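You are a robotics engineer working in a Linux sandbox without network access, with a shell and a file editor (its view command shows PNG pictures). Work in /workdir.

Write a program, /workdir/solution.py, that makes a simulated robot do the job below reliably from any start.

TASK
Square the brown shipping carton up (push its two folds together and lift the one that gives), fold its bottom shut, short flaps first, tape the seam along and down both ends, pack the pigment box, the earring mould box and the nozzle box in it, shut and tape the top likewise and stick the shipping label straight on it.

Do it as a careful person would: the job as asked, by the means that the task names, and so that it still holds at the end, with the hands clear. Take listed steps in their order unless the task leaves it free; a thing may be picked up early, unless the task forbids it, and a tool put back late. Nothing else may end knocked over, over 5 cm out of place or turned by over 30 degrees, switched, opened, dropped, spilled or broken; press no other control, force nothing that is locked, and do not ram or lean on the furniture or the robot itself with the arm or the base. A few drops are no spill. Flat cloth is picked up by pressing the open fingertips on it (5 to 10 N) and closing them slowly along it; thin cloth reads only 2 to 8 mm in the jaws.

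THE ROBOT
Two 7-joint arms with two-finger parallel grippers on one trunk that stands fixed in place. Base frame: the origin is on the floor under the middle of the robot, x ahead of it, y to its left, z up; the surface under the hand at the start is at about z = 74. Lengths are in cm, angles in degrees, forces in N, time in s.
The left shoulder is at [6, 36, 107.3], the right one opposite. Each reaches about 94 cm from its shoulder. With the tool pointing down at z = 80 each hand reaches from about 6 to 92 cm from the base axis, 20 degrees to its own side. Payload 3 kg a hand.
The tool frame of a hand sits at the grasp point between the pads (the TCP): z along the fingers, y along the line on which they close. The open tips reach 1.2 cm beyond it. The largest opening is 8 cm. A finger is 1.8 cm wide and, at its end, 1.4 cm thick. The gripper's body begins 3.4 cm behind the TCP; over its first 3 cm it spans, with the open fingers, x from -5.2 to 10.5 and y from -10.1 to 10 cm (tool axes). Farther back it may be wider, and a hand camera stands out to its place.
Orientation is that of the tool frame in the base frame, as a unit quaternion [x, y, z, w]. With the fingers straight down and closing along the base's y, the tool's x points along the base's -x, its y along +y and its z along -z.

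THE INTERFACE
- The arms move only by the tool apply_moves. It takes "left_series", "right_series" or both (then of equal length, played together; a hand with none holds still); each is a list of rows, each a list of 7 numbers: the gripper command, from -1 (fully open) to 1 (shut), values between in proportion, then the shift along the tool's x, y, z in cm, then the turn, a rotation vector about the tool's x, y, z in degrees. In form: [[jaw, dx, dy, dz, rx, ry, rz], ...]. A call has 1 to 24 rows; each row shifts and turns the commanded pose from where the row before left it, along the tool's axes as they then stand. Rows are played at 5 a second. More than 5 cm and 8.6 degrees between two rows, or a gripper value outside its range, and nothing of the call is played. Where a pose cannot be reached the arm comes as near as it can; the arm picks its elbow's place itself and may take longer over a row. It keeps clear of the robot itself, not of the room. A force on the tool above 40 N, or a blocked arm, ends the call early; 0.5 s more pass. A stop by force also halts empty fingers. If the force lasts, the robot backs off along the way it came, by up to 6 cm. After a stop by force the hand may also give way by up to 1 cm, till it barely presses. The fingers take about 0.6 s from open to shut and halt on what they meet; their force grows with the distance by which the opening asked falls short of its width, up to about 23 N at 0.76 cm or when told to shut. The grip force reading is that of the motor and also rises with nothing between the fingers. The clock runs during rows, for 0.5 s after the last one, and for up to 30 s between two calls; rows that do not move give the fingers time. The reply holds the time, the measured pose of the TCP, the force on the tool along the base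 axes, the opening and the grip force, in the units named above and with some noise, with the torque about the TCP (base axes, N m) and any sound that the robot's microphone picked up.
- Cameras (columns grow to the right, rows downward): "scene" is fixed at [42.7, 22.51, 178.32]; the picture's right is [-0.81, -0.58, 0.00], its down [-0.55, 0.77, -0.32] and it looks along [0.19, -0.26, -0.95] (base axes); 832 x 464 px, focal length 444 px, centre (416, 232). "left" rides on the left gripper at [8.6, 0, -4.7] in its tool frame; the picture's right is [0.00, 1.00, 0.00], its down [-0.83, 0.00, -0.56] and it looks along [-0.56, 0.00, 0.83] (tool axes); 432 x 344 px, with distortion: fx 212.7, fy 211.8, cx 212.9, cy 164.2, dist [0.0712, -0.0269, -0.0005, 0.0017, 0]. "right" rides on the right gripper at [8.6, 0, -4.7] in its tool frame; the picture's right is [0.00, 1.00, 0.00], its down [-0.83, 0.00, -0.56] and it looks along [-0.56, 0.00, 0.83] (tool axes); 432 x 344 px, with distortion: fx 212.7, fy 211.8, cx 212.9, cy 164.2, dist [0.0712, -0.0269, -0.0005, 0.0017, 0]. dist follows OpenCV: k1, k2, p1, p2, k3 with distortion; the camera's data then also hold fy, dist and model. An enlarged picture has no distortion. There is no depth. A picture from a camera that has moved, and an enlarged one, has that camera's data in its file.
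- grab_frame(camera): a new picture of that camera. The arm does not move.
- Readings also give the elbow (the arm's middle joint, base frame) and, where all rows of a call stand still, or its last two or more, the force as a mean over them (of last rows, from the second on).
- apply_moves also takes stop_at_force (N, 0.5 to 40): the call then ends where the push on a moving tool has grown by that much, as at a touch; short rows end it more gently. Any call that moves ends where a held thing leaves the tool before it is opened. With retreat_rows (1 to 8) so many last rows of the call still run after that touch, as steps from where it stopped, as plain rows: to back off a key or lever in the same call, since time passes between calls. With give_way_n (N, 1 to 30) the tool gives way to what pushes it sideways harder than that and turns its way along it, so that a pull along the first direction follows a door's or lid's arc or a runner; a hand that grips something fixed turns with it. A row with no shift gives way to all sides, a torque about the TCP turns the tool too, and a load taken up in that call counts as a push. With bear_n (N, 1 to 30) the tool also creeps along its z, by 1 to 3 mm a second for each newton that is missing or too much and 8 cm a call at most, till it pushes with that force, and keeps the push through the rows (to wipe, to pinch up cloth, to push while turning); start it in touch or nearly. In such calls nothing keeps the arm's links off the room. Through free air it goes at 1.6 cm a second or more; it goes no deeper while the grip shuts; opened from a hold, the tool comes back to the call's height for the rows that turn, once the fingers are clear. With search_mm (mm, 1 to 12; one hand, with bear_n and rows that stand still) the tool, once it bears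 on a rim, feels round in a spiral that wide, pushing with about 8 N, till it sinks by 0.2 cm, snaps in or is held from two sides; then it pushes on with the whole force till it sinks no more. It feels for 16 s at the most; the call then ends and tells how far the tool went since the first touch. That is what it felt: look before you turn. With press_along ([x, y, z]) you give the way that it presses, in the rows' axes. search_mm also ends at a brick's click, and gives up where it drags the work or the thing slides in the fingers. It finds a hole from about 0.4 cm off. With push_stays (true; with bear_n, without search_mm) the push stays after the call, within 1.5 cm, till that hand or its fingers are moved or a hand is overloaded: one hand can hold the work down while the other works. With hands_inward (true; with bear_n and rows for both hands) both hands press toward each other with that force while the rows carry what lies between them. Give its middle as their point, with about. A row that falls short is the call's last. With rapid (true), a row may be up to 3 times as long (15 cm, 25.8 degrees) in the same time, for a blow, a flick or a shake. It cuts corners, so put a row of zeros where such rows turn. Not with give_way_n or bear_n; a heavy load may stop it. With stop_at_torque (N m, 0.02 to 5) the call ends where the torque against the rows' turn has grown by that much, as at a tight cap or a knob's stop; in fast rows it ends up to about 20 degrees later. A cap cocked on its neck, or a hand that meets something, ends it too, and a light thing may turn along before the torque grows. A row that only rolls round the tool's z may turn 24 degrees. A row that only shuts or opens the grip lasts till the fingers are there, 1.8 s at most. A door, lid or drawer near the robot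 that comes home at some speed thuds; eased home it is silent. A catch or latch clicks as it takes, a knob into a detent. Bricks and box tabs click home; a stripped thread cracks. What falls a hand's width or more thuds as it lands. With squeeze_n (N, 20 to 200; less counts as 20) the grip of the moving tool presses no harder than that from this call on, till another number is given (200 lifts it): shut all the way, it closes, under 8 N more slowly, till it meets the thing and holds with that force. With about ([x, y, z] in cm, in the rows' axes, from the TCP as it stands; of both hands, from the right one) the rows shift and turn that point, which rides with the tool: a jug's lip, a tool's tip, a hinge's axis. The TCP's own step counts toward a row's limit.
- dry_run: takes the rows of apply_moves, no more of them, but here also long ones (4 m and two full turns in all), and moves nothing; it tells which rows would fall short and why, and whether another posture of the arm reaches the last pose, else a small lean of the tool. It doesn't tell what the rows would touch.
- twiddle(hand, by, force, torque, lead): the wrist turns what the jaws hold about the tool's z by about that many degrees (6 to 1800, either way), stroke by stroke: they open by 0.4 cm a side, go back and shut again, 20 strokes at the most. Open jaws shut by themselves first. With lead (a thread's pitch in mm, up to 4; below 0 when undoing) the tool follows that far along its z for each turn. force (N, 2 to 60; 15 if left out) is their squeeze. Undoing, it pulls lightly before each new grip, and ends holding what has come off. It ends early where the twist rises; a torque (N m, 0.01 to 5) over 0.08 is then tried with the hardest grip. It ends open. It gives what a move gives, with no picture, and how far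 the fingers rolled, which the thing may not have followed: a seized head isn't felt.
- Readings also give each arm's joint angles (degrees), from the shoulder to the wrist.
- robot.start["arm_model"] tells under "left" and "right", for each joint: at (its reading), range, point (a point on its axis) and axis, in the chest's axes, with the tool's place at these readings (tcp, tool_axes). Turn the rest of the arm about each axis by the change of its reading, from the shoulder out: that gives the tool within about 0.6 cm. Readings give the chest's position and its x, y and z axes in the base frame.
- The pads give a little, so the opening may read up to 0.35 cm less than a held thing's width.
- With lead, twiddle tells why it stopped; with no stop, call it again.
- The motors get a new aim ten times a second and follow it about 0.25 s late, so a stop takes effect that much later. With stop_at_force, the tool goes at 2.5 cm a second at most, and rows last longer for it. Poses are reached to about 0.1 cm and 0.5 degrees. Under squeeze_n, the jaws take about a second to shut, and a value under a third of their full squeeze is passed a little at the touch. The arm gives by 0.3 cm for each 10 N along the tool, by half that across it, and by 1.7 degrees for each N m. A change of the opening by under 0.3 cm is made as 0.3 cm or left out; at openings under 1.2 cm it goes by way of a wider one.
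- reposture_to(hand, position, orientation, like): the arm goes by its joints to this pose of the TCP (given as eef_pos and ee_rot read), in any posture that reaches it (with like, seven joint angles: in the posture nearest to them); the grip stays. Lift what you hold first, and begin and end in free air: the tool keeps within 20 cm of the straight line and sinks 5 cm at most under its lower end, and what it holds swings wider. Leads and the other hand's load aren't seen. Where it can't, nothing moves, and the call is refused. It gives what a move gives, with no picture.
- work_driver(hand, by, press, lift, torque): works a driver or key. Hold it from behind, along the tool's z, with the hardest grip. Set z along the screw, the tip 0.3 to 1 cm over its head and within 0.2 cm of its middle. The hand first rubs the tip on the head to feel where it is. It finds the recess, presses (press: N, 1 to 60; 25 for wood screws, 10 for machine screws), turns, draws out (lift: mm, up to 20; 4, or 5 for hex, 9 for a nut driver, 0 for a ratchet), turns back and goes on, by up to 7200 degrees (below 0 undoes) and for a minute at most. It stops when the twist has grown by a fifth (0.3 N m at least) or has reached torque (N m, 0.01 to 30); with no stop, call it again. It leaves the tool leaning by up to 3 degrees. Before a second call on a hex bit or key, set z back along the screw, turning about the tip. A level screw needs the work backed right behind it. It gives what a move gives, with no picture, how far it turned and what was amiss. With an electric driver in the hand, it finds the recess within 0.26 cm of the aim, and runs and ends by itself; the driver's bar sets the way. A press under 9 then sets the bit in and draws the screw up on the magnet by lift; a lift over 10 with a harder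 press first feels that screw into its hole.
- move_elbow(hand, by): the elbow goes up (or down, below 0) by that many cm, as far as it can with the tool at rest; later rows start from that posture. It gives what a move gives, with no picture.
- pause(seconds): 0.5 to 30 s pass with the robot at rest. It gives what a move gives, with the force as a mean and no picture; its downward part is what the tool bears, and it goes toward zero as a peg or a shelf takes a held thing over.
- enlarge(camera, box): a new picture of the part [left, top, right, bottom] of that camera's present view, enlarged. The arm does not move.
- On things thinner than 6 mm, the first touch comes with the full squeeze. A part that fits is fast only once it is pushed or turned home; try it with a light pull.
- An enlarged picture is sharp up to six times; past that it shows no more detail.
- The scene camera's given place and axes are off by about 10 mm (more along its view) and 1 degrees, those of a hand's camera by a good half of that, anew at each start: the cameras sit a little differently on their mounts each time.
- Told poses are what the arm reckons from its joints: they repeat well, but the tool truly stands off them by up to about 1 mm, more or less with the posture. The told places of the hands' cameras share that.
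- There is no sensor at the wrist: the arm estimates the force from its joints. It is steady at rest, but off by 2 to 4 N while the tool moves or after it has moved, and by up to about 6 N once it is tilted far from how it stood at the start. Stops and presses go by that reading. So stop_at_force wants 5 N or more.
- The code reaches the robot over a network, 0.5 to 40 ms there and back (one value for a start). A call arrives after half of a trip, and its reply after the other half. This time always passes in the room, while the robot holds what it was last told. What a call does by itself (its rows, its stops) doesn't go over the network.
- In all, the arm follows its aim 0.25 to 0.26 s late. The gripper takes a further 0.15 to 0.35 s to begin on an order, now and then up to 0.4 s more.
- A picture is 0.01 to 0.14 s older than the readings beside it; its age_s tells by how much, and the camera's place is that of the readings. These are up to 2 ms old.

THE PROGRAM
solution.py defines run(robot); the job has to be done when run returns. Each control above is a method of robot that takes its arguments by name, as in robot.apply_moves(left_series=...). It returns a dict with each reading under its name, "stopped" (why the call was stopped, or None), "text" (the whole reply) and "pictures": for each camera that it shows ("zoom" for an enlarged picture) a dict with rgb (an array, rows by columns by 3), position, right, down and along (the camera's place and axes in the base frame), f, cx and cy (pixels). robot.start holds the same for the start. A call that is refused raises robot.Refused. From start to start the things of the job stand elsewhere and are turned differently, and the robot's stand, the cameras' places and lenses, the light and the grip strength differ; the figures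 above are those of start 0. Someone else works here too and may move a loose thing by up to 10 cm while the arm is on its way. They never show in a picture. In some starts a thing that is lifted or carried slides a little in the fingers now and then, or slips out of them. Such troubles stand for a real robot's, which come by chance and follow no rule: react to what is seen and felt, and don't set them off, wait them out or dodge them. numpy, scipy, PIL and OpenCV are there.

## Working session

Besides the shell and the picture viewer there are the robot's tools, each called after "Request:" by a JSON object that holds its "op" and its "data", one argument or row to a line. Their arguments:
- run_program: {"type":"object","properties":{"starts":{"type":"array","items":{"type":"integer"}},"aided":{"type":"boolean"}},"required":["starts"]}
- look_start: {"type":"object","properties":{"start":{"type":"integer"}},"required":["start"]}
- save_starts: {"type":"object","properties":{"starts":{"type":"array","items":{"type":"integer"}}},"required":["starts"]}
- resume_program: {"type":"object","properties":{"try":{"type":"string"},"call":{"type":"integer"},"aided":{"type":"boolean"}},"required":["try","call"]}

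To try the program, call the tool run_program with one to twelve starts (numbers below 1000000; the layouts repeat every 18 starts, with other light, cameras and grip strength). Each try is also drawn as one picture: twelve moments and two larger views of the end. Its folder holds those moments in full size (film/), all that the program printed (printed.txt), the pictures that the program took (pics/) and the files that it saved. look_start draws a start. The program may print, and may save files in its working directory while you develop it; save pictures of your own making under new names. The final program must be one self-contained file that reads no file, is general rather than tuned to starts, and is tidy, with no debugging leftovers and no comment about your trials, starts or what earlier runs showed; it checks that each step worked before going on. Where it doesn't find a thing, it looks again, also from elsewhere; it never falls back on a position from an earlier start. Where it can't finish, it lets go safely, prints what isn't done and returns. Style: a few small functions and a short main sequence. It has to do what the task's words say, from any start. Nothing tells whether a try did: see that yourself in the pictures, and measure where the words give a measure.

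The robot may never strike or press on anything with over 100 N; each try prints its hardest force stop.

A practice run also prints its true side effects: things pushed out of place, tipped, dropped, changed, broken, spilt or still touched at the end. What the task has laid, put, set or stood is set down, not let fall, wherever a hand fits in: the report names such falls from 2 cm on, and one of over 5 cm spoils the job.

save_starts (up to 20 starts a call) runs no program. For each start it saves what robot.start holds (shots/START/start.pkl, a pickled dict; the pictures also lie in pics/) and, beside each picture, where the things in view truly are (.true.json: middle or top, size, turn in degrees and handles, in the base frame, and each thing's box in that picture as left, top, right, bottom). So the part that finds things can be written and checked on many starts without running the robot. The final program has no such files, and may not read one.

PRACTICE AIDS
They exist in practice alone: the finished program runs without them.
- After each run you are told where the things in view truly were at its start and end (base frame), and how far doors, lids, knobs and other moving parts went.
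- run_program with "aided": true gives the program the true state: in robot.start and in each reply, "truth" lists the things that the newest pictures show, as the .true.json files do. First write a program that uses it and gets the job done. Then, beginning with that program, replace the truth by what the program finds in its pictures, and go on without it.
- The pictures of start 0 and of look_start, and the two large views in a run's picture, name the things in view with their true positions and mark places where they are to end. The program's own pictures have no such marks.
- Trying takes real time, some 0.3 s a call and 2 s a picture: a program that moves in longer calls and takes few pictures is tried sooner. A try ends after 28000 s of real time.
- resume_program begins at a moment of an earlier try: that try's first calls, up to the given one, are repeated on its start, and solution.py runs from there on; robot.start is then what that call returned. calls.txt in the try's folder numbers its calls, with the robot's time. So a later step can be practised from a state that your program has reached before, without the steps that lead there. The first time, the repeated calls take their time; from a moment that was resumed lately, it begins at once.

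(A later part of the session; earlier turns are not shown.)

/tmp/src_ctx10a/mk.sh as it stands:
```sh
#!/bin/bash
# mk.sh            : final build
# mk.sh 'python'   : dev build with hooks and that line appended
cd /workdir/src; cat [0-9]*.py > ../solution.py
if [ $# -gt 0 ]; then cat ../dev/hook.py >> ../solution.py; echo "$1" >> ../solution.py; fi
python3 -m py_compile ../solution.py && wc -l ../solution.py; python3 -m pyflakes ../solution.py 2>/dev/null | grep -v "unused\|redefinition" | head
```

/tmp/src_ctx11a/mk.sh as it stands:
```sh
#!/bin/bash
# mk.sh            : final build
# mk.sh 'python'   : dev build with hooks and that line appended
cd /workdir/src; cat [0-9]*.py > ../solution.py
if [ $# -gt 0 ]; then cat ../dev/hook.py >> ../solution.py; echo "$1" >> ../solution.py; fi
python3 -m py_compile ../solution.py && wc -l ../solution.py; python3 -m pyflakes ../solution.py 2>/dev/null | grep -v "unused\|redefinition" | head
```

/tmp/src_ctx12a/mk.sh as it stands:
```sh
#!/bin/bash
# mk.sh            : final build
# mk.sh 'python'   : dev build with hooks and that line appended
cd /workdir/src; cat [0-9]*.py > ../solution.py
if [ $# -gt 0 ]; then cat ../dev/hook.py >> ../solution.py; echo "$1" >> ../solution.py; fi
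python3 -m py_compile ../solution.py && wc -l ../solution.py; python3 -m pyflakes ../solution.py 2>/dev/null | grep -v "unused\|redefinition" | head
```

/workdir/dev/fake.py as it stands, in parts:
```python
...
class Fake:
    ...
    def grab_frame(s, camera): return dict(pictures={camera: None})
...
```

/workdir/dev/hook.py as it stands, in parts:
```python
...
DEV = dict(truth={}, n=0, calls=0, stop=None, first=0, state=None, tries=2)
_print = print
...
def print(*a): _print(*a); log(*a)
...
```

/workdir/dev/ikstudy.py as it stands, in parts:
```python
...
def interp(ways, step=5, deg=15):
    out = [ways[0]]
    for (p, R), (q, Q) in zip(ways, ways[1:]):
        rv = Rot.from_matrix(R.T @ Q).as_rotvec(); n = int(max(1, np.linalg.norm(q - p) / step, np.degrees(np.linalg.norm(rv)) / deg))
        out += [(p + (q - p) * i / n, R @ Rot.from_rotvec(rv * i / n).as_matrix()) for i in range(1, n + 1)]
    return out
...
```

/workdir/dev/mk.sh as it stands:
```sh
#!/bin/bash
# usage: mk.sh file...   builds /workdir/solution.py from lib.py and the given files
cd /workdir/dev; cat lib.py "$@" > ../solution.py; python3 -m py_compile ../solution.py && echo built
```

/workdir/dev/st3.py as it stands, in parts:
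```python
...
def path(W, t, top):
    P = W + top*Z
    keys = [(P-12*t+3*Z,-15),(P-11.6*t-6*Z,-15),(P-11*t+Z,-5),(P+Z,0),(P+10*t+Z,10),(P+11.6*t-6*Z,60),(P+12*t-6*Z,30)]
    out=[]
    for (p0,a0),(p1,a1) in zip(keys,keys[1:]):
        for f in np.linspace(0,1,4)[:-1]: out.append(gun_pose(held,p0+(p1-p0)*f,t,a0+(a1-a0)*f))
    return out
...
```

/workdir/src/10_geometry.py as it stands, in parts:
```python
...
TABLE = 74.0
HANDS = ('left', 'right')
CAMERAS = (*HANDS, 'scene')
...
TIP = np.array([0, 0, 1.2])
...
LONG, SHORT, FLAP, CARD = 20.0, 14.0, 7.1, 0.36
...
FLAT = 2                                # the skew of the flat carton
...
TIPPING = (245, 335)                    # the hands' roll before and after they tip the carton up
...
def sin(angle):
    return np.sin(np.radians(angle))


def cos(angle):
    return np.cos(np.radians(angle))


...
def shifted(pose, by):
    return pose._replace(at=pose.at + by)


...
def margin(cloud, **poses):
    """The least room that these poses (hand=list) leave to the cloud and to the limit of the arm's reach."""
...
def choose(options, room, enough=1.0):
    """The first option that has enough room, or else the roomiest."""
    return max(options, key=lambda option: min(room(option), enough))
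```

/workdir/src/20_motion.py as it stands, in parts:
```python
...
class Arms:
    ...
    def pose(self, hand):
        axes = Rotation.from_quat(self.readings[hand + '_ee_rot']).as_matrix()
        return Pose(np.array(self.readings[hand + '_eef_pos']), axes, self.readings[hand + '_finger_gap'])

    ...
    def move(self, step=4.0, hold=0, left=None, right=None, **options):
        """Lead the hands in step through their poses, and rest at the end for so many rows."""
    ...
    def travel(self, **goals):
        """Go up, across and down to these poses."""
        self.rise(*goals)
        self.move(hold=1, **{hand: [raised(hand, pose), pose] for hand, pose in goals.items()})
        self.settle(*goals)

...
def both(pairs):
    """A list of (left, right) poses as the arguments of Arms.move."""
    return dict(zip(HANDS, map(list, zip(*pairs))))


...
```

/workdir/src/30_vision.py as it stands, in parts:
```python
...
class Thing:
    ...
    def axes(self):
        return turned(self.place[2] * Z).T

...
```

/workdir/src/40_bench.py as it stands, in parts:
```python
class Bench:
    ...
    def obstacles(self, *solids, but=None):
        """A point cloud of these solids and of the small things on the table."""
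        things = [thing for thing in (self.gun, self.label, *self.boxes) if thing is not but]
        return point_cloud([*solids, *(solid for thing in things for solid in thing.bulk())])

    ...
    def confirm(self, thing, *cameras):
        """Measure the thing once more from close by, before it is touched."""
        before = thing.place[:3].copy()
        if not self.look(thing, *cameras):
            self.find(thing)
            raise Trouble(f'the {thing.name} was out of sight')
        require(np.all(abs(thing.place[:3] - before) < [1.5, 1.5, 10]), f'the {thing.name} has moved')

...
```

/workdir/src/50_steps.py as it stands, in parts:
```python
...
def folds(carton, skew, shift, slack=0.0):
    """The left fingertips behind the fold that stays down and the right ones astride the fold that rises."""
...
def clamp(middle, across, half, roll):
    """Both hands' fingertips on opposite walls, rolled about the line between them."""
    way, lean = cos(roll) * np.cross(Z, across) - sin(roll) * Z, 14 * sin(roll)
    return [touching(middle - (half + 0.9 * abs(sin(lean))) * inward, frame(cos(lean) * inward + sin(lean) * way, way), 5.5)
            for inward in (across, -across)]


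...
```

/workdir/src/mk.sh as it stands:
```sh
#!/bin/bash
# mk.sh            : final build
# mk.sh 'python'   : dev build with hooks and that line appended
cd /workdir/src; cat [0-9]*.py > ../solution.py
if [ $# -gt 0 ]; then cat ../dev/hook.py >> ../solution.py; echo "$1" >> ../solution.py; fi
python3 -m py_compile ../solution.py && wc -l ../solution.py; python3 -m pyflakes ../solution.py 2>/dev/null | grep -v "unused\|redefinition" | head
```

```bash
cd /workdir && cat dev/xrun.sh dev/from.sh; ls -t dev | head -30; diff src_bak15/50_steps.py src/50_steps.py; sed -n 38,46p runs/124_start321/joints.txt; grep -n "^4[0-3] " runs/124_start321/joints.txt runs/124_start316/joints.txt
```

```text
#!/bin/bash
# xrun.sh RUN STEP file.py : dev build whose run() loads that state and calls experiment(bench)
f=$(ls -d /workdir/runs/$1* | head -1)/state$(printf %02d $2).json
/workdir/src/mk.sh "TRIES=4; DEV.update(first=$2, state=$(sed s/null/None/g $f))
$(cat $3)
def run(robot):
    bench = DEV['bench'] = Bench(Spy(robot)); load(bench, DEV['state']); experiment(bench)"
#!/bin/bash
# from.sh RUN STEP [extra python]: dev build that resumes at that step
f=$(ls -d /workdir/runs/$1* | head -1)/state$(printf %02d $2).json
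/workdir/src/mk.sh "TRIES=4; DEV.update(first=$2, state=$(sed s/null/None/g $f)); $3"; echo "resume $(basename $(dirname $f)) call $(python3 -c "import json;print(json.load(open('$f'))['call'])")"
wally.py
hook.py
a1.py
sv.py
fl.py
y6.py
ex.py
cal.py
y5.py
lab.py
z1.py
picks.py
y4.py
xrun.sh
gv2.py
gv.py
y3.py
gs.py
ghost.py
y2.py
s3.py
y1.py
s2.py
x2.py
from.sh
tr.py
log.txt
tl8.py
s1.py
step.py
17c17
<     carton.place = search(carton, views['left'] + views['right'], carton.place, 13, range(-42, 43, 3))
---
>     carton.place = next(search(carton, views['left'] + views['right'], carton.place, 13, range(-42, 43, 3)))
20c20
<     for thing in (bench.gun, bench.feeder, *bench.boxes):
---
>     for thing in (bench.gun, bench.label, *bench.boxes):
38c38
<     rise = CARD + SHORT * sin(skew) + np.interp(skew, [15, 40, 62, 78, 100, 130], [0, 0.1, 0.1, -0.2, -0.15, 0.25])
---
>     rise = CARD + SHORT * sin(skew) + np.interp(skew, [15, 40, 62, 78, 100, 130], [0, 0.1, 0.05, -0.2, -0.28, 0.25])
248c248
<     angles = [*np.arange(start + 4, 28, 4), 30, 36, 42, 50, 60, 70, 80, 90]
---
>     angles = [*np.arange(start + 4, 28, 4), 30, 36, 42, 50, 60, 70]
251c251,253
<     arms.move(1.3, right=[on_edge(angle, np.interp(angle, [10, 60], [-0.2, 0])) for angle in angles] + [finger(6.3, -1.8)])
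---
>     arms.move(1.3, right=[on_edge(angle, np.interp(angle, [10, 60], [-0.2, 0])) for angle in angles])
>     with contextlib.suppress(Trouble):      # a box that stands high inside ends the stroke early
>         arms.move(0.5, right=[on_edge(80, 0), on_edge(90, 0), finger(6.3, -1.8)], stop_at_force=13)
269c271
<         point = rim(carton) + SHORT / 2 * out + 4.3 * (cos(angle) * Z - sin(angle) * out)
---
>         point = rim(carton) + SHORT / 2 * out + np.interp(angle, [-40, 40], [6, 4.3]) * (cos(angle) * Z - sin(angle) * out)
273c275
<         near, out = pusher(hand, first[hand], 1.5), 4 * SIDE[hand] * carton.axes[1]
---
>         near, out = pusher(hand, first[hand], 1), 4 * SIDE[hand] * carton.axes[1]
277,278c279,280
<         angles = [*np.arange(first[hand], 90, 10), 90]
<         arms.move(1.4, **{hand: [pusher(hand, angle, np.interp(angle, [60, 90], [-0.2, -0.6])) for angle in angles]})
---
>         arms.move(1.4, **{hand: [pusher(hand, angle, -0.2) for angle in (*np.arange(first[hand], 70, 10), 75)]})
>         arms.move(0.3, **{hand: pusher(hand, 90, -0.6)})
61 square_up:763 29 44 15 107 5 25 -78 | -9 -12 19 162 9 29 24 |
62 square_up:763 26 43 15 108 5 25 -80 | -8 -8 22 158 7 28 31 |
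63 square_up:764 16 20 19 114 8 43 -85 | -8 -7 22 158 7 28 31 |
64 square_up:765 16 20 19 114 8 43 -85 | -6 6 25 149 -6 24 48 |
65 square_up:766 16 20 19 114 8 43 -85 | -6 6 25 149 -6 24 48 |
67 square_up:768 16 20 19 114 8 43 -85 | -8 -12 20 160 8 30 27 |
68 rise:281 14 10 20 106 10 60 -83 | -6 -32 15 149 9 62 25 |
69 travel:286 14 -12 20 124 16 61 -62 | 8 -25 -24 133 2 74 -104 |
70 reposture:292 14 -12 20 124 16 61 -62 | 8 -25 -24 133 2 74 -104 |
runs/124_start321/joints.txt:23:40 square_up:761 17 39 10 114 0 26 -85 | -13 25 34 150 53 -3 -14 |
runs/124_start321/joints.txt:24:41 square_up:762 17 39 10 114 0 26 -85 | -8 17 29 153 50 3 -8 |
runs/124_start321/joints.txt:25:42 square_up:763 19 41 17 111 5 24 -84 | -16 -6 32 157 17 26 23 |
runs/124_start321/joints.txt:26:43 back_off:1463 18 39 18 113 5 26 -84 | -15 -10 31 157 18 30 21 |
runs/124_start316/joints.txt:23:40 square_up:761 30 55 28 90 -38 37 22 | -18 41 4 103 8 45 -56 |
runs/124_start316/joints.txt:24:41 square_up:762 30 55 28 91 -38 37 22 | -18 37 5 105 8 48 -55 |
runs/124_start316/joints.txt:25:42 square_up:763 32 57 25 88 -40 29 24 | -10 15 3 127 -1 37 -40 |
runs/124_start316/joints.txt:26:43 square_up:763 30 55 25 93 -42 27 26 | -8 13 4 131 -1 35 -38 |
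```

```bash
cd /workdir && cat > dev/q1.py <<'E'
def experiment(bench):
    arms, carton, cloud = bench.arms, bench.carton, bench.obstacles()
    along, skew = carton.axes[0], FLAT
    def room(shift):
        taken = clamp(carton.at + shift * along + 9.5 * Z, along, LONG / 2 + 1.5, TIPPING[0])
        return margin(cloud, **both([taken] + [folds(carton, angle, shift) for angle in (50, 65, 100)]))
    shift = choose((12, 10, 8, 6, 4, 2, 0), room)
    arms.travel(**{hand: shifted(pose, 9 * Z) for hand, pose in zip(HANDS, folds(carton, skew, shift, 1.9))})
    bench.confirm(carton, *CAMERAS)
    arms.move(2, **both([folds(carton, skew, shift, 1.9)]))
    arms.move(0.5, 1, **both(folds(carton, skew, shift, slack) for slack in (1.7, 0)))
    arms.move(0.4, 1, **both(folds(carton, angle, shift) for angle in (skew, 8, 15) if angle >= skew))
    ims = []
    for angle in range(20, 91, 5):
        try: arms.move(1.2, **both([folds(carton, angle, shift)]))
        except Trouble as t: print(t); break
        r = bench.robot.grab_frame(camera='right'); bench.robot.grab_frame(camera='scene'); T = DEV['truth']
        ims.append(r['pictures']['right']['rgb'][..., ::-1])
        p = arms.pose('right'); tip = p.at + p.axes @ (TIP - 1.5 * Y); c = np.array(T['carton']['centre']); s = 180 - T['carton back wall']['now']
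        fold = c + (LONG / 2 + SHORT * cos(s)) * along + (SHORT * sin(s)) * Z
        _print(angle, 'true %.1f' % s, 'slid %.2f' % ((c - carton.at) @ along - shift * np.clip((angle - 25) / 30, 0, 1)), 'z %.2f' % (c[2] - TABLE), 'yaw', T['carton']['yaw'], 'tip-fold', carton.axes @ (tip - fold), *[np.round(carton.axes @ arms.readings[h + '_ft_force']) for h in HANDS])
    ims += [ims[0] * 0] * (16 - len(ims))
    cv2.imwrite('seq.jpg', np.vstack([np.hstack(ims[i:i + 4]) for i in range(0, 16, 4)]))
E
dev/xrun.sh 124_start321 1 dev/q1.py
```

```text
1645 ../solution.py
```

Request:
{"op": "resume_program", "data": {
  "try": "124_start321",
  "call": 34,
  "aided": true
}}

```text
start 321: the program ran to its end; ended at 70 s after 52 calls; force stops 0; side effects: po carton back is still touched; po carton left is still touched; picture: runs/125_start321/film.png
truly, at the start (base frame, cm): brown shipping carton middle [53.9, -3.2, 74.2], turned -112.0 degrees; pigment box middle [74.2, -8.1, 75.7], turned 24.0 degrees; brown shipping carton inside top [49.8, -1.5, 81.3], turned -112.0 degrees; earring mould box middle [69.7, -23.7, 75.5], turned -65.0 degrees; nozzle box middle [74.6, 4.0, 75.4], turned -57.0 degrees; shipping label middle [51.4, 38.5, 81.5], turned -87.0 degrees; red tape gun middle [65.0, 18.4, 76.9], turned -4.0 degrees; brown shipping carton right wall middle [47.6, -19.0, 74.4], turned to 2.0 degrees (shut 90.0, open 0.0); brown shipping carton back top flap middle [56.7, -19.4, 75.1], turned to 0.0 degrees (shut 90.0, open 0.0); brown shipping carton back wall middle [48.7, -16.2, 75.1], turned to 178.0 degrees (shut 90.0, open 0.0); label feeder middle [55.0, 38.7, 77.7], turned -87.0 degrees; brown shipping carton back bottom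 flap middle [40.7, -12.9, 75.1], turned to 0.0 degrees (shut 90.0, open 0.0); brown shipping carton left bottom flap middle [47.4, 2.7, 74.8], turned to 0.0 degrees (shut 90.0, open 0.0); brown shipping carton left wall middle [55.0, -0.4, 74.8], turned to 2.0 degrees (shut 90.0, open 0.0); brown shipping carton front top flap middle [61.9, -6.4, 74.2], turned to 0.0 degrees (shut 90.0, open 0.0); brown shipping carton front bottom flap middle [45.9, 0.0, 74.2], turned to 0.0 degrees (shut 90.0, open 0.0)
truly, at the end (base frame, cm): brown shipping carton middle [49.5, -14.3, 74.2], turned -112.0 degrees; pigment box middle [74.2, -8.1, 75.7], turned 24.0 degrees; brown shipping carton inside top [45.4, -12.6, 81.3], turned -112.0 degrees; earring mould box middle [69.7, -23.7, 75.5], turned -65.0 degrees; nozzle box middle [74.6, 4.0, 75.4], turned -57.0 degrees; shipping label middle [51.4, 38.5, 81.5], turned -87.0 degrees; brown shipping carton left wall middle [53.4, -4.8, 81.4], turned to 90.7 degrees (shut 90.0, open 0.0); brown shipping carton back wall middle [49.6, -14.1, 88.5], turned to 89.3 degrees (shut 90.0, open 0.0); brown shipping carton right wall middle [45.8, -23.6, 81.4], turned to 90.7 degrees (shut 90.0, open 0.0); brown shipping carton left top flap middle [61.0, -7.8, 81.4], turned to 0.0 degrees (shut 90.0, open 0.0); brown shipping carton left bottom flap middle [45.8, -1.7, 81.4], turned to 0.0 degrees (shut 90.0, open 0.0); brown shipping carton right bottom flap middle [38.1, -20.5, 81.4], turned to -0.0 degrees (shut 90.0, open 0.0); brown shipping carton back bottom flap middle [41.6, -10.9, 88.5], turned to 0.0 degrees (shut 90.0, open 0.0); brown shipping carton right top flap middle [53.4, -26.7, 81.4], turned to 0.0 degrees (shut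 90.0, open 0.0); brown shipping carton back top flap middle [57.6, -17.3, 88.5], turned to 0.0 degrees (shut 90.0, open 0.0); brown shipping carton front top flap middle [57.6, -17.5, 74.2], turned to 0.2 degrees (shut 90.0, open 0.0)
truly, parts that move: brown shipping carton right wall turns from 90 (shut) to 0 (open) degrees: 2 at the start, 2 to 90.7 on the way, 90.7 at the end; brown shipping carton back top flap turns from 90 (shut) to 0 (open) degrees: 0 at the start, 0 to 0 on the way, 0 at the end; brown shipping carton back wall turns from 90 (shut) to 0 (open) degrees: 178 at the start, 89.3 to 178 on the way, 89.3 at the end; brown shipping carton back bottom flap turns from 90 (shut) to 0 (open) degrees: 0 at the start, 0 to 0 on the way, 0 at the end; brown shipping carton left bottom flap turns from 90 (shut) to 0 (open) degrees: 0 at the start, 0 to 0 on the way, 0 at the end; brown shipping carton left wall turns from 90 (shut) to 0 (open) degrees: 2 at the start, 2 to 90.7 on the way, 90.7 at the end; brown shipping carton front top flap turns from 90 (shut) to 0 (open) degrees: 0 at the start, 0 to 0.2 on the way, 0.2 at the end; brown shipping carton front bottom flap turns from 90 (shut) to 0 (open) degrees: 0 at the start, 0 to 0 on the way, 0 at the end
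20 true 20.0 slid 0.04 z 0.20 yaw -112.0 tip-fold [-0.17  0.02  0.16] [-12.   1.  -0.] [12.  0.  2.]
25 true 25.3 slid 0.08 z 0.20 yaw -112.0 tip-fold [-0.16  0.07  0.14] [-9.  2. -2.] [9. 1. 1.]
30 true 30.8 slid 0.10 z 0.20 yaw -112.0 tip-fold [-0.13  0.02  0.09] [-8.  1. -2.] [6. 0. 0.]
35 true 35.7 slid 0.16 z 0.20 yaw -112.0 tip-fold [-0.17  0.08  0.09] [-8.  2. -3.] [7. 2. 2.]
40 true 41.1 slid 0.13 z 0.20 yaw -112.0 tip-fold [-0.08  0.12  0.09] [-7.  1. -2.] [5. 1. 2.]
45 true 46.1 slid 0.19 z 0.20 yaw -112.0 tip-fold [-0.13  0.1   0.09] [-7.  2. -2.] [3. 1. 2.]
50 true 51.2 slid 0.12 z 0.20 yaw -112.0 tip-fold [-0.1   0.07  0.07] [-6.  1. -3.] [5. 0. 0.]
55 true 56.5 slid 0.05 z 0.30 yaw -112.0 tip-fold [-0.01  0.05 -0.05] [-4.  2. -2.] [ 2. -1. -0.]
60 true 62.4 slid 0.19 z 0.40 yaw -112.0 tip-fold [ 0.14  0.04 -0.24] [-3.  1. -2.] [4. 0. 2.]
65 true 65.9 slid 0.15 z 0.20 yaw -112.0 tip-fold [-0.09  0.    0.11] [-3.  1.  0.] [5. 1. 3.]
70 true 69.9 slid 0.02 z 0.20 yaw -112.0 tip-fold [-0.15 -0.11  0.12] [-2.  1.  3.] [ 6. -0.  1.]
75 true 75.2 slid 0.02 z 0.20 yaw -112.0 tip-fold [-0.17 -0.02  0.28] [-3. -1.  3.] [ 7. -1.  7.]
80 true 80.0 slid 0.02 z 0.20 yaw -112.0 tip-fold [-0.15 -0.03  0.43] [-4. -0.  3.] [ 8. -0. 15.]
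85 true 85.5 slid 0.02 z 0.20 yaw -112.0 tip-fold [-0.17 -0.01  0.44] [-5.  2.  3.] [ 6. -1. 14.]
90 true 90.7 slid 0.02 z 0.20 yaw -112.0 tip-fold [-0.16 -0.    0.45] [-5.  2.  1.] [ 5. -4. 14.]
```

View /workdir/runs/125_start321/seq.jpg

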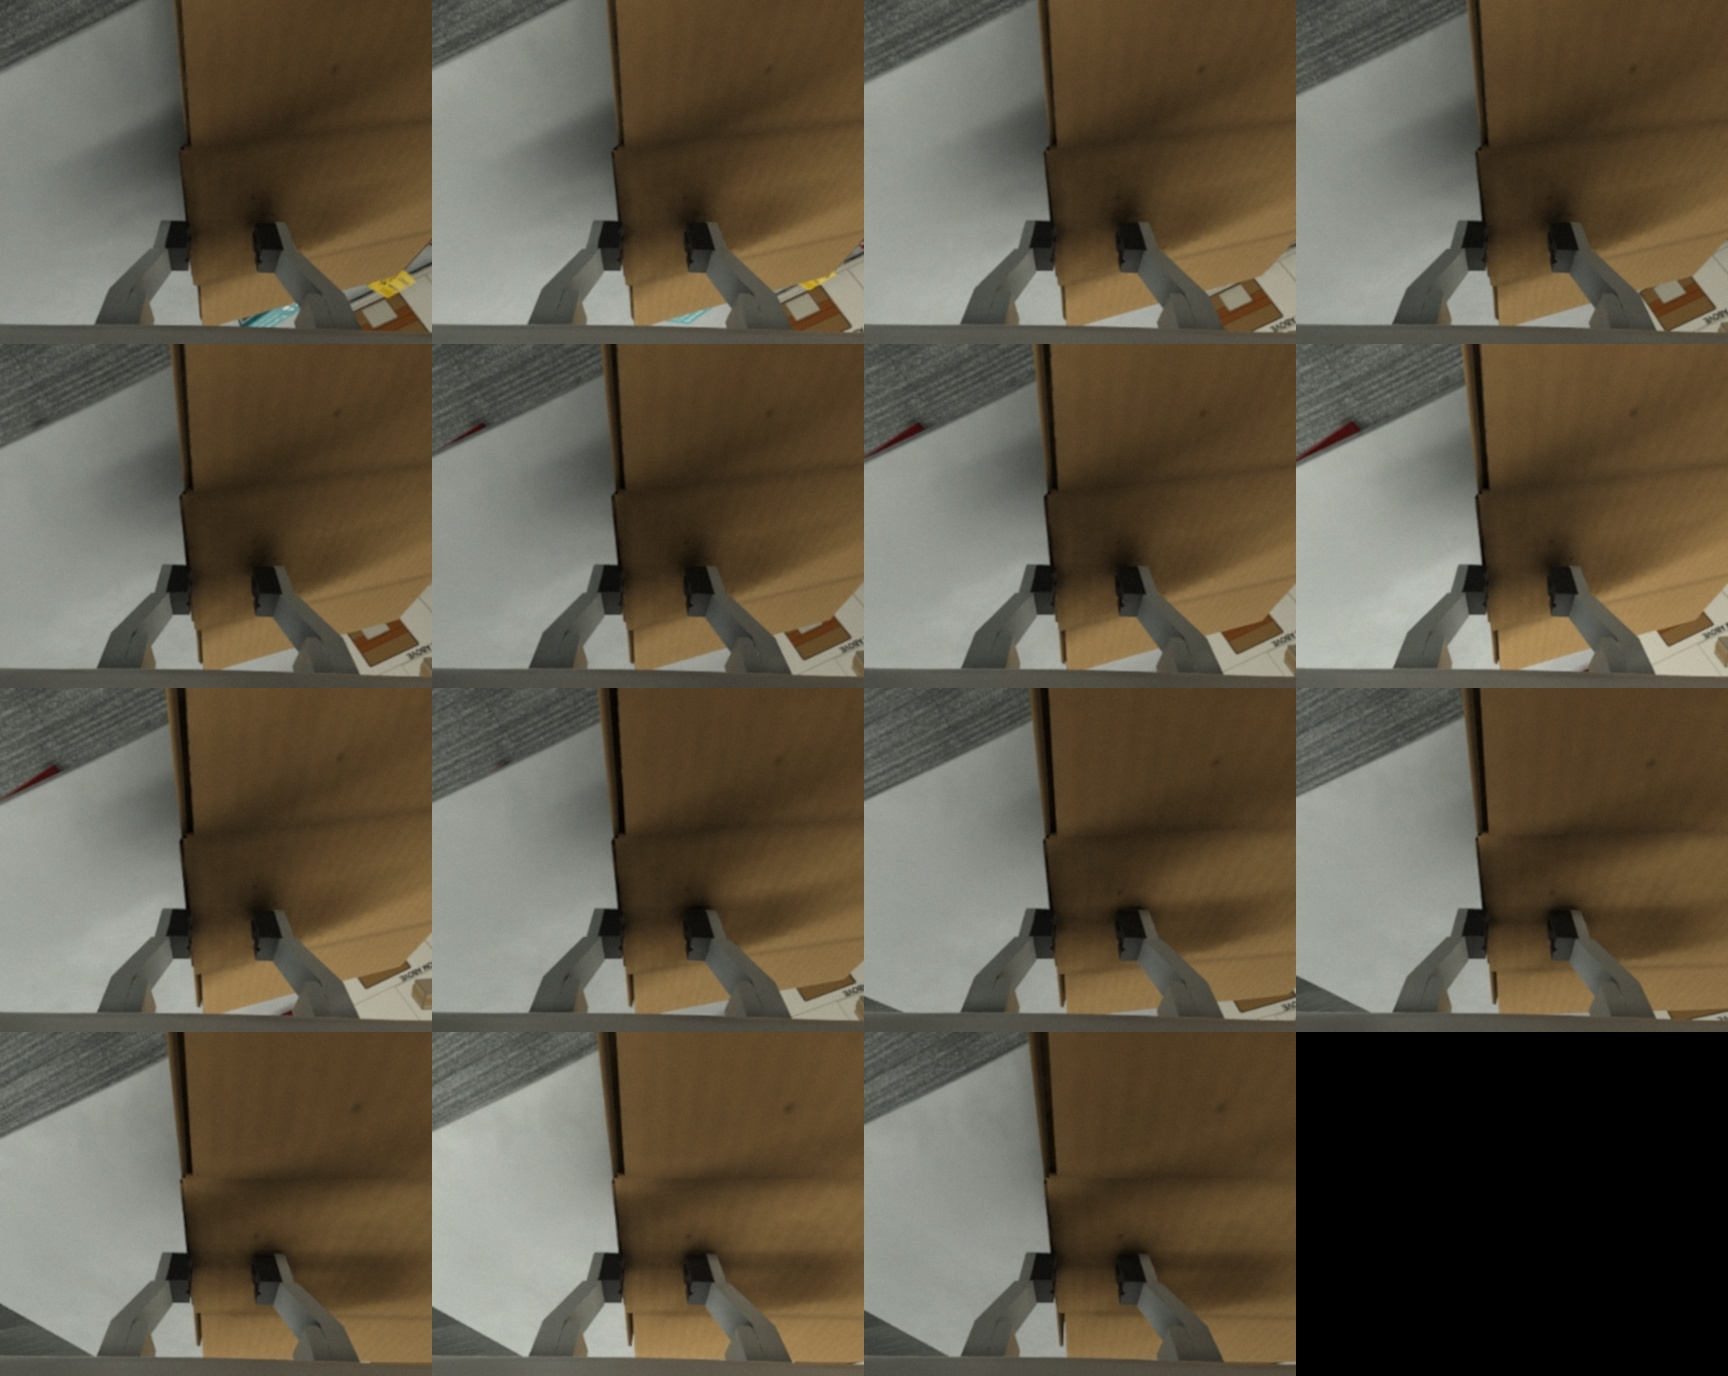

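```bash
cd /workdir && cat > dev/q2.py <<'E'
def experiment(bench):
    arms = bench.arms
    _print(bench.robot.start['text'][:1500])
    ims = [bench.robot.grab_frame(camera=c)['pictures'][c]['rgb'][..., ::-1] for c in CAMERAS]
    cv2.imwrite('seq.jpg', np.vstack([np.hstack(ims[:2])[:, :832], ims[2]]))
E
dev/xrun.sh 124_start321 1 dev/q2.py
```

```text
1627 ../solution.py
```

Request:
{"op": "resume_program", "data": {
  "try": "124_start321",
  "call": 42,
  "aided": true
}}

```text
start 321: the program ran to its end; ended at 61 s after 3 calls; force stops 1, the hardest at 40 N; side effects: po carton back is still touched; po carton left is still touched; picture: runs/126_start321/film.png
truly, at the start (base frame, cm): brown shipping carton middle [53.9, -3.2, 74.2], turned -112.0 degrees; pigment box middle [74.2, -8.1, 75.7], turned 24.0 degrees; brown shipping carton inside top [49.8, -1.5, 81.3], turned -112.0 degrees; earring mould box middle [69.7, -23.7, 75.5], turned -65.0 degrees; nozzle box middle [74.6, 4.0, 75.4], turned -57.0 degrees; shipping label middle [51.4, 38.5, 81.5], turned -87.0 degrees; red tape gun middle [65.0, 18.4, 76.9], turned -4.0 degrees; brown shipping carton right wall middle [47.6, -19.0, 74.4], turned to 2.0 degrees (shut 90.0, open 0.0); brown shipping carton back top flap middle [56.7, -19.4, 75.1], turned to 0.0 degrees (shut 90.0, open 0.0); brown shipping carton back wall middle [48.7, -16.2, 75.1], turned to 178.0 degrees (shut 90.0, open 0.0); label feeder middle [55.0, 38.7, 77.7], turned -87.0 degrees; brown shipping carton back bottom flap middle [40.7, -12.9, 75.1], turned to 0.0 degrees (shut 90.0, open 0.0); brown shipping carton left bottom flap middle [47.4, 2.7, 74.8], turned to 0.0 degrees (shut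 90.0, open 0.0); brown shipping carton left wall middle [55.0, -0.4, 74.8], turned to 2.0 degrees (shut 90.0, open 0.0); brown shipping carton front top flap middle [61.9, -6.4, 74.2], turned to 0.0 degrees (shut 90.0, open 0.0); brown shipping carton front bottom flap middle [45.9, 0.0, 74.2], turned to 0.0 degrees (shut 90.0, open 0.0)
truly, at the end (base frame, cm): brown shipping carton middle [49.9, -13.5, 74.4], turned -112.0 degrees; pigment box middle [74.2, -8.1, 75.7], turned 24.0 degrees; earring mould box middle [69.7, -23.7, 75.5], turned -65.0 degrees; nozzle box middle [74.6, 4.0, 75.4], turned -57.0 degrees; shipping label middle [51.4, 38.5, 81.5], turned -87.0 degrees; brown shipping carton left wall middle [52.6, -6.7, 80.8], turned to 64.7 degrees (shut 90.0, open 0.0); brown shipping carton right wall middle [44.9, -25.5, 81.1], turned to 64.7 degrees (shut 90.0, open 0.0); brown shipping carton back wall middle [47.7, -18.7, 87.5], turned to 115.3 degrees (shut 90.0, open 0.0); brown shipping carton left bottom flap middle [45.0, -3.5, 80.8], turned to 0.0 degrees (shut 90.0, open 0.0); brown shipping carton left top flap middle [60.3, -9.8, 80.8], turned to 0.0 degrees (shut 90.0, open 0.0); brown shipping carton right bottom flap middle [37.3, -22.3, 81.1], turned to -0.0 degrees (shut 90.0, open 0.0); brown shipping carton right top flap middle [52.5, -28.6, 81.1], turned to -0.0 degrees (shut 90.0, open 0.0); brown shipping carton back bottom flap middle [39.7, -15.4, 87.5], turned to 0.0 degrees (shut 90.0, open 0.0); brown shipping carton back top flap middle [55.7, -22.0, 87.5], turned to 0.0 degrees (shut 90.0, open 0.0); brown shipping carton front bottom flap middle [41.9, -10.2, 74.4], turned to 0.0 degrees (shut 90.0, open 0.0); brown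 shipping carton front top flap middle [57.8, -16.7, 74.4], turned to 0.2 degrees (shut 90.0, open 0.0)
truly, parts that move: brown shipping carton right wall turns from 90 (shut) to 0 (open) degrees: 2 at the start, 2 to 64.7 on the way, 64.7 at the end; brown shipping carton back top flap turns from 90 (shut) to 0 (open) degrees: 0 at the start, 0 to 0 on the way, 0 at the end; brown shipping carton back wall turns from 90 (shut) to 0 (open) degrees: 178 at the start, 115.3 to 178 on the way, 115.3 at the end; brown shipping carton back bottom flap turns from 90 (shut) to 0 (open) degrees: 0 at the start, 0 to 0 on the way, 0 at the end; brown shipping carton left bottom flap turns from 90 (shut) to 0 (open) degrees: 0 at the start, 0 to 0 on the way, 0 at the end; brown shipping carton left wall turns from 90 (shut) to 0 (open) degrees: 2 at the start, 2 to 64.7 on the way, 64.7 at the end; brown shipping carton front top flap turns from 90 (shut) to 0 (open) degrees: 0 at the start, 0 to 0.2 on the way, 0.2 at the end; brown shipping carton front bottom flap turns from 90 (shut) to 0 (open) degrees: 0 at the start, 0 to 0 on the way, 0 at the end
time_s: 60.8
left_eef_pos: [54.15, -3.07, 76.13]
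left_ee_rot: [0.825, 0.552, -0.102, 0.069]
left_ft_force: [1.9, 2.0, 0.3]
left_wrist_torque: [-0.04, 0.34, 0.12]
left_finger_gap: 5.51
left_gripper_force: 0.0
left_joint angles: [19.6, 41.9, 17.7, 111.9, 5.4, 24.9, -84.5]
left_elbow: [30.49, 24.61, 125.61]
right_eef_pos: [44.47, -26.02, 88.97]
right_ee_rot: [0.196, 0.98, 0.041, 0.005]
right_ft_force: [1.4, -2.8, 0.6]
right_wrist_torque: [0.0, 0.33, 0.03]
right_finger_gap: 4.16
right_gripper_force: 1.0
right_joint angles: [-16.7, -6.6, 32.5, 157.9, 17.0, 26.0, 23.2]
right_elbow: [10.41, -32.71, 139.51]
left joints allow a turn about the tool's z of: [160.0, -230.0]
right joints allow a turn about the tool's z of: [100.0, -230.0]
chest position: [0.03, -0.02, 107.29]
chest axes: [[1.0, 0.0, -0.0001], [0.0, 1.0, 0.0001], [0.0001, -0.0001, 1.0]]
stops so far: 1, the hardest at 40 N
stopped in row 24 (right hand): the force on the tool passed its limit at 40 N (the readings are from after the stop); the commanded pose is now the measured one
```

```bash
cd /workdir && python3 - <<'E'
import sys; sys.path.insert(0,'dev'); from ed import sub
sub('50','np.interp(skew, [15, 40, 62, 78, 100, 130], [0, 0.1, 0.05, -0.2, -0.28, 0.25])','np.interp(skew, [15, 40, 60, 70, 85, 100, 130], [0, 0.1, 0.05, -0.45, -0.2, -0.28, 0.25])')
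sub('50','np.interp(skew, [60, 78], [15, 0])','np.interp(skew, [60, 70, 85], [15, 7, 0])')
E
dev/from.sh 124_start321 1 "DEV['stop']=2"
```

```text
1620 ../solution.py
resume 124_start321 call 34
```

Request:
{"op": "resume_program", "data": {
  "try": "124_start321",
  "call": 34,
  "aided": true
}}

```text
start 321: the program ran to its end; ended at 86 s after 21 calls; force stops 0; side effects: none; picture: runs/127_start321/film.png
truly, at the start (base frame, cm): brown shipping carton middle [53.9, -3.2, 74.2], turned -112.0 degrees; pigment box middle [74.2, -8.1, 75.7], turned 24.0 degrees; brown shipping carton inside top [49.8, -1.5, 81.3], turned -112.0 degrees; earring mould box middle [69.7, -23.7, 75.5], turned -65.0 degrees; nozzle box middle [74.6, 4.0, 75.4], turned -57.0 degrees; shipping label middle [51.4, 38.5, 81.5], turned -87.0 degrees; red tape gun middle [65.0, 18.4, 76.9], turned -4.0 degrees; brown shipping carton right wall middle [47.6, -19.0, 74.4], turned to 2.0 degrees (shut 90.0, open 0.0); brown shipping carton back top flap middle [56.7, -19.4, 75.1], turned to 0.0 degrees (shut 90.0, open 0.0); brown shipping carton back wall middle [48.7, -16.2, 75.1], turned to 178.0 degrees (shut 90.0, open 0.0); label feeder middle [55.0, 38.7, 77.7], turned -87.0 degrees; brown shipping carton back bottom flap middle [40.7, -12.9, 75.1], turned to 0.0 degrees (shut 90.0, open 0.0); brown shipping carton left bottom flap middle [47.4, 2.7, 74.8], turned to 0.0 degrees (shut 90.0, open 0.0); brown shipping carton left wall middle [55.0, -0.4, 74.8], turned to 2.0 degrees (shut 90.0, open 0.0); brown shipping carton front top flap middle [61.9, -6.4, 74.2], turned to 0.0 degrees (shut 90.0, open 0.0); brown shipping carton front bottom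 flap middle [45.9, 0.0, 74.2], turned to 0.0 degrees (shut 90.0, open 0.0)
truly, at the end (base frame, cm): brown shipping carton middle [49.5, -14.2, 74.2], turned -112.0 degrees; pigment box middle [74.2, -8.1, 75.7], turned 24.0 degrees; earring mould box middle [69.7, -23.7, 75.5], turned -65.0 degrees; nozzle box middle [74.6, 4.0, 75.4], turned -57.0 degrees; shipping label middle [51.4, 38.5, 81.5], turned -87.0 degrees; brown shipping carton back bottom flap middle [41.6, -10.8, 88.5], turned to 0.0 degrees (shut 90.0, open 0.0); brown shipping carton left bottom flap middle [45.7, -1.6, 81.4], turned to 0.0 degrees (shut 90.0, open 0.0); brown shipping carton back top flap middle [57.6, -17.3, 88.5], turned to 0.0 degrees (shut 90.0, open 0.0); brown shipping carton right top flap middle [53.3, -26.7, 81.4], turned to -0.0 degrees (shut 90.0, open 0.0); brown shipping carton back wall middle [49.6, -14.1, 88.5], turned to 89.3 degrees (shut 90.0, open 0.0); brown shipping carton right wall middle [45.7, -23.6, 81.4], turned to 90.7 degrees (shut 90.0, open 0.0); brown shipping carton left wall middle [53.4, -4.7, 81.4], turned to 90.7 degrees (shut 90.0, open 0.0); brown shipping carton right bottom flap middle [38.1, -20.5, 81.4], turned to -0.0 degrees (shut 90.0, open 0.0); brown shipping carton left top flap middle [61.0, -7.8, 81.4], turned to 0.0 degrees (shut 90.0, open 0.0); red tape gun middle [65.0, 18.4, 76.9], turned -4.0 degrees
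truly, parts that move: brown shipping carton right wall turns from 90 (shut) to 0 (open) degrees: 2 at the start, 2 to 135 on the way, 90.7 at the end; brown shipping carton back top flap turns from 90 (shut) to 0 (open) degrees: 0 at the start, 0 to 0 on the way, 0 at the end; brown shipping carton back wall turns from 90 (shut) to 0 (open) degrees: 178 at the start, 45 to 178 on the way, 89.3 at the end; brown shipping carton back bottom flap turns from 90 (shut) to 0 (open) degrees: 0 at the start, 0 to 0 on the way, 0 at the end; brown shipping carton left bottom flap turns from 90 (shut) to 0 (open) degrees: 0 at the start, 0 to 0 on the way, 0 at the end; brown shipping carton left wall turns from 90 (shut) to 0 (open) degrees: 2 at the start, 2 to 135 on the way, 90.7 at the end; brown shipping carton front top flap turns from 90 (shut) to 0 (open) degrees: 0 at the start, 0 to 0.1 on the way, 0.1 at the end; brown shipping carton front bottom flap turns from 90 (shut) to 0 (open) degrees: 0 at the start, 0 to 0.1 on the way, 0.1 at the end
FINISHED 55
```

```bash
cd /workdir && cat runs/127_*/log.txt | cut -c1-150; dev/from.sh 124_start316 1 "DEV['stop']=2"
```

```text
== 1 square the carton up call 34 t 43
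  L1 carton q0.98 [  54   -3 -112    2] err [ 0.04  0.05 -0.48] BW=178
   . 40 square_up:761 l[ 6 14 -1] r[ -6 -14   0]
   . 41 square_up:762 l[ 6 12 -3] r[ -4 -11   0]
   . 42 square_up:763 l[1 3 3] r[-1 -7  7]
   . 43 square_up:763 l[4 5 0] r[-1 -2 12]
   . 44 square_up:764 r[ 0  1 10]
   . 46 square_up:766 r[0 0 5]
  L2 carton q0.91 [  49  -14 -113   91] err [-0.06 -0.04 -0.85] 
FINISHED 55
1620 ../solution.py
resume 124_start316 call 34
```

Request:
{"op": "resume_program", "data": {
  "try": "124_start316",
  "call": 34,
  "aided": true
}}

```text
start 316: the program ran to its end; ended at 83 s after 21 calls; force stops 0; side effects: none; picture: runs/128_start316/film.png
truly, at the start (base frame, cm): brown shipping carton middle [52.1, -30.2, 74.2], turned -55.0 degrees; pigment box middle [58.7, -9.2, 75.7], turned 148.0 degrees; brown shipping carton inside top [48.4, -32.8, 81.3], turned -55.0 degrees; earring mould box middle [75.0, -18.8, 75.5], turned 60.0 degrees; nozzle box middle [71.9, -3.8, 75.4], turned 155.0 degrees; shipping label middle [58.4, 27.6, 81.5], turned -94.0 degrees; brown shipping carton back bottom flap middle [53.1, -46.6, 75.1], turned to 0.0 degrees (shut 90.0, open 0.0); brown shipping carton back wall middle [60.2, -41.6, 75.1], turned to 178.0 degrees (shut 90.0, open 0.0); brown shipping carton back top flap middle [67.2, -36.6, 75.1], turned to 0.0 degrees (shut 90.0, open 0.0); brown shipping carton front bottom flap middle [45.0, -35.2, 74.2], turned to 0.0 degrees (shut 90.0, open 0.0); brown shipping carton left bottom flap middle [43.6, -32.5, 74.8], turned to 0.0 degrees (shut 90.0, open 0.0); brown shipping carton left wall middle [50.3, -27.8, 74.8], turned to 2.0 degrees (shut 90.0, open 0.0); red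 tape gun middle [57.0, 11.0, 76.9], turned -2.0 degrees; brown shipping carton front top flap middle [59.1, -25.2, 74.2], turned to 0.0 degrees (shut 90.0, open 0.0); brown shipping carton left top flap middle [57.1, -23.0, 74.8], turned to 0.0 degrees (shut 90.0, open 0.0); label feeder middle [62.0, 27.4, 77.7], turned -94.0 degrees
truly, at the end (base frame, cm): brown shipping carton middle [55.6, -35.1, 74.2], turned -55.0 degrees; pigment box middle [58.7, -9.2, 75.7], turned 148.0 degrees; earring mould box middle [75.0, -18.8, 75.5], turned 60.0 degrees; nozzle box middle [71.9, -3.8, 75.4], turned 155.0 degrees; shipping label middle [58.4, 27.6, 81.5], turned -94.0 degrees; brown shipping carton back bottom flap middle [48.4, -39.9, 88.5], turned to 0.0 degrees (shut 90.0, open 0.0); brown shipping carton back top flap middle [62.5, -29.9, 88.5], turned to 0.0 degrees (shut 90.0, open 0.0); brown shipping carton right bottom flap middle [54.7, -48.1, 81.4], turned to -0.0 degrees (shut 90.0, open 0.0); brown shipping carton left top flap middle [56.3, -21.9, 81.4], turned to 0.0 degrees (shut 90.0, open 0.0); brown shipping carton back wall middle [55.5, -34.9, 88.5], turned to 89.2 degrees (shut 90.0, open 0.0); brown shipping carton left wall middle [49.6, -26.7, 81.4], turned to 90.8 degrees (shut 90.0, open 0.0); brown shipping carton right wall middle [61.4, -43.3, 81.4], turned to 90.8 degrees (shut 90.0, open 0.0); brown shipping carton left bottom flap middle [42.9, -31.5, 81.4], turned to 0.0 degrees (shut 90.0, open 0.0); brown shipping carton right top flap middle [68.2, -38.5, 81.4], turned to 0.0 degrees (shut 90.0, open 0.0); brown shipping carton front bottom flap middle [48.6, -40.1, 74.2], turned to 0.1 degrees (shut 90.0, open 0.0); red tape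 gun middle [57.0, 11.0, 76.9], turned -2.0 degrees
truly, parts that move: brown shipping carton back bottom flap turns from 90 (shut) to 0 (open) degrees: 0 at the start, 0 to 0 on the way, 0 at the end; brown shipping carton back wall turns from 90 (shut) to 0 (open) degrees: 178 at the start, 45 to 178 on the way, 89.2 at the end; brown shipping carton back top flap turns from 90 (shut) to 0 (open) degrees: 0 at the start, 0 to 0 on the way, 0 at the end; brown shipping carton front bottom flap turns from 90 (shut) to 0 (open) degrees: 0 at the start, 0 to 0.1 on the way, 0.1 at the end; brown shipping carton left bottom flap turns from 90 (shut) to 0 (open) degrees: 0 at the start, 0 to 0 on the way, 0 at the end; brown shipping carton left wall turns from 90 (shut) to 0 (open) degrees: 2 at the start, 2 to 135 on the way, 90.8 at the end; brown shipping carton front top flap turns from 90 (shut) to 0 (open) degrees: 0 at the start, 0 to 0 on the way, 0 at the end; brown shipping carton left top flap turns from 90 (shut) to 0 (open) degrees: 0 at the start, 0 to 0 on the way, 0 at the end
FINISHED 55
```

```bash
cd /workdir && cat runs/128_*/log.txt | cut -c1-150
```

```text
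== 1 square the carton up call 34 t 43
  L1 carton q0.99 [ 52 -30 -55   2] err [0.09 0.12 0.07] BW=178
   . 40 square_up:761 l[-8 11  5] r[ 10 -12  -1]
   . 41 square_up:762 l[-6  8  4] r[  8 -10   0]
   . 42 square_up:763 l[-4  2  2] r[ 1 -7  8]
   . 43 square_up:763 l[-4  5  1] r[-2 -5 14]
   . 44 square_up:764 r[-3 -2 14]
   . 46 square_up:766 r[-2 -3  9]
  L2 carton q1.00 [ 56 -35 -55  91] err [0.13 0.08 0.34] 
FINISHED 55
```

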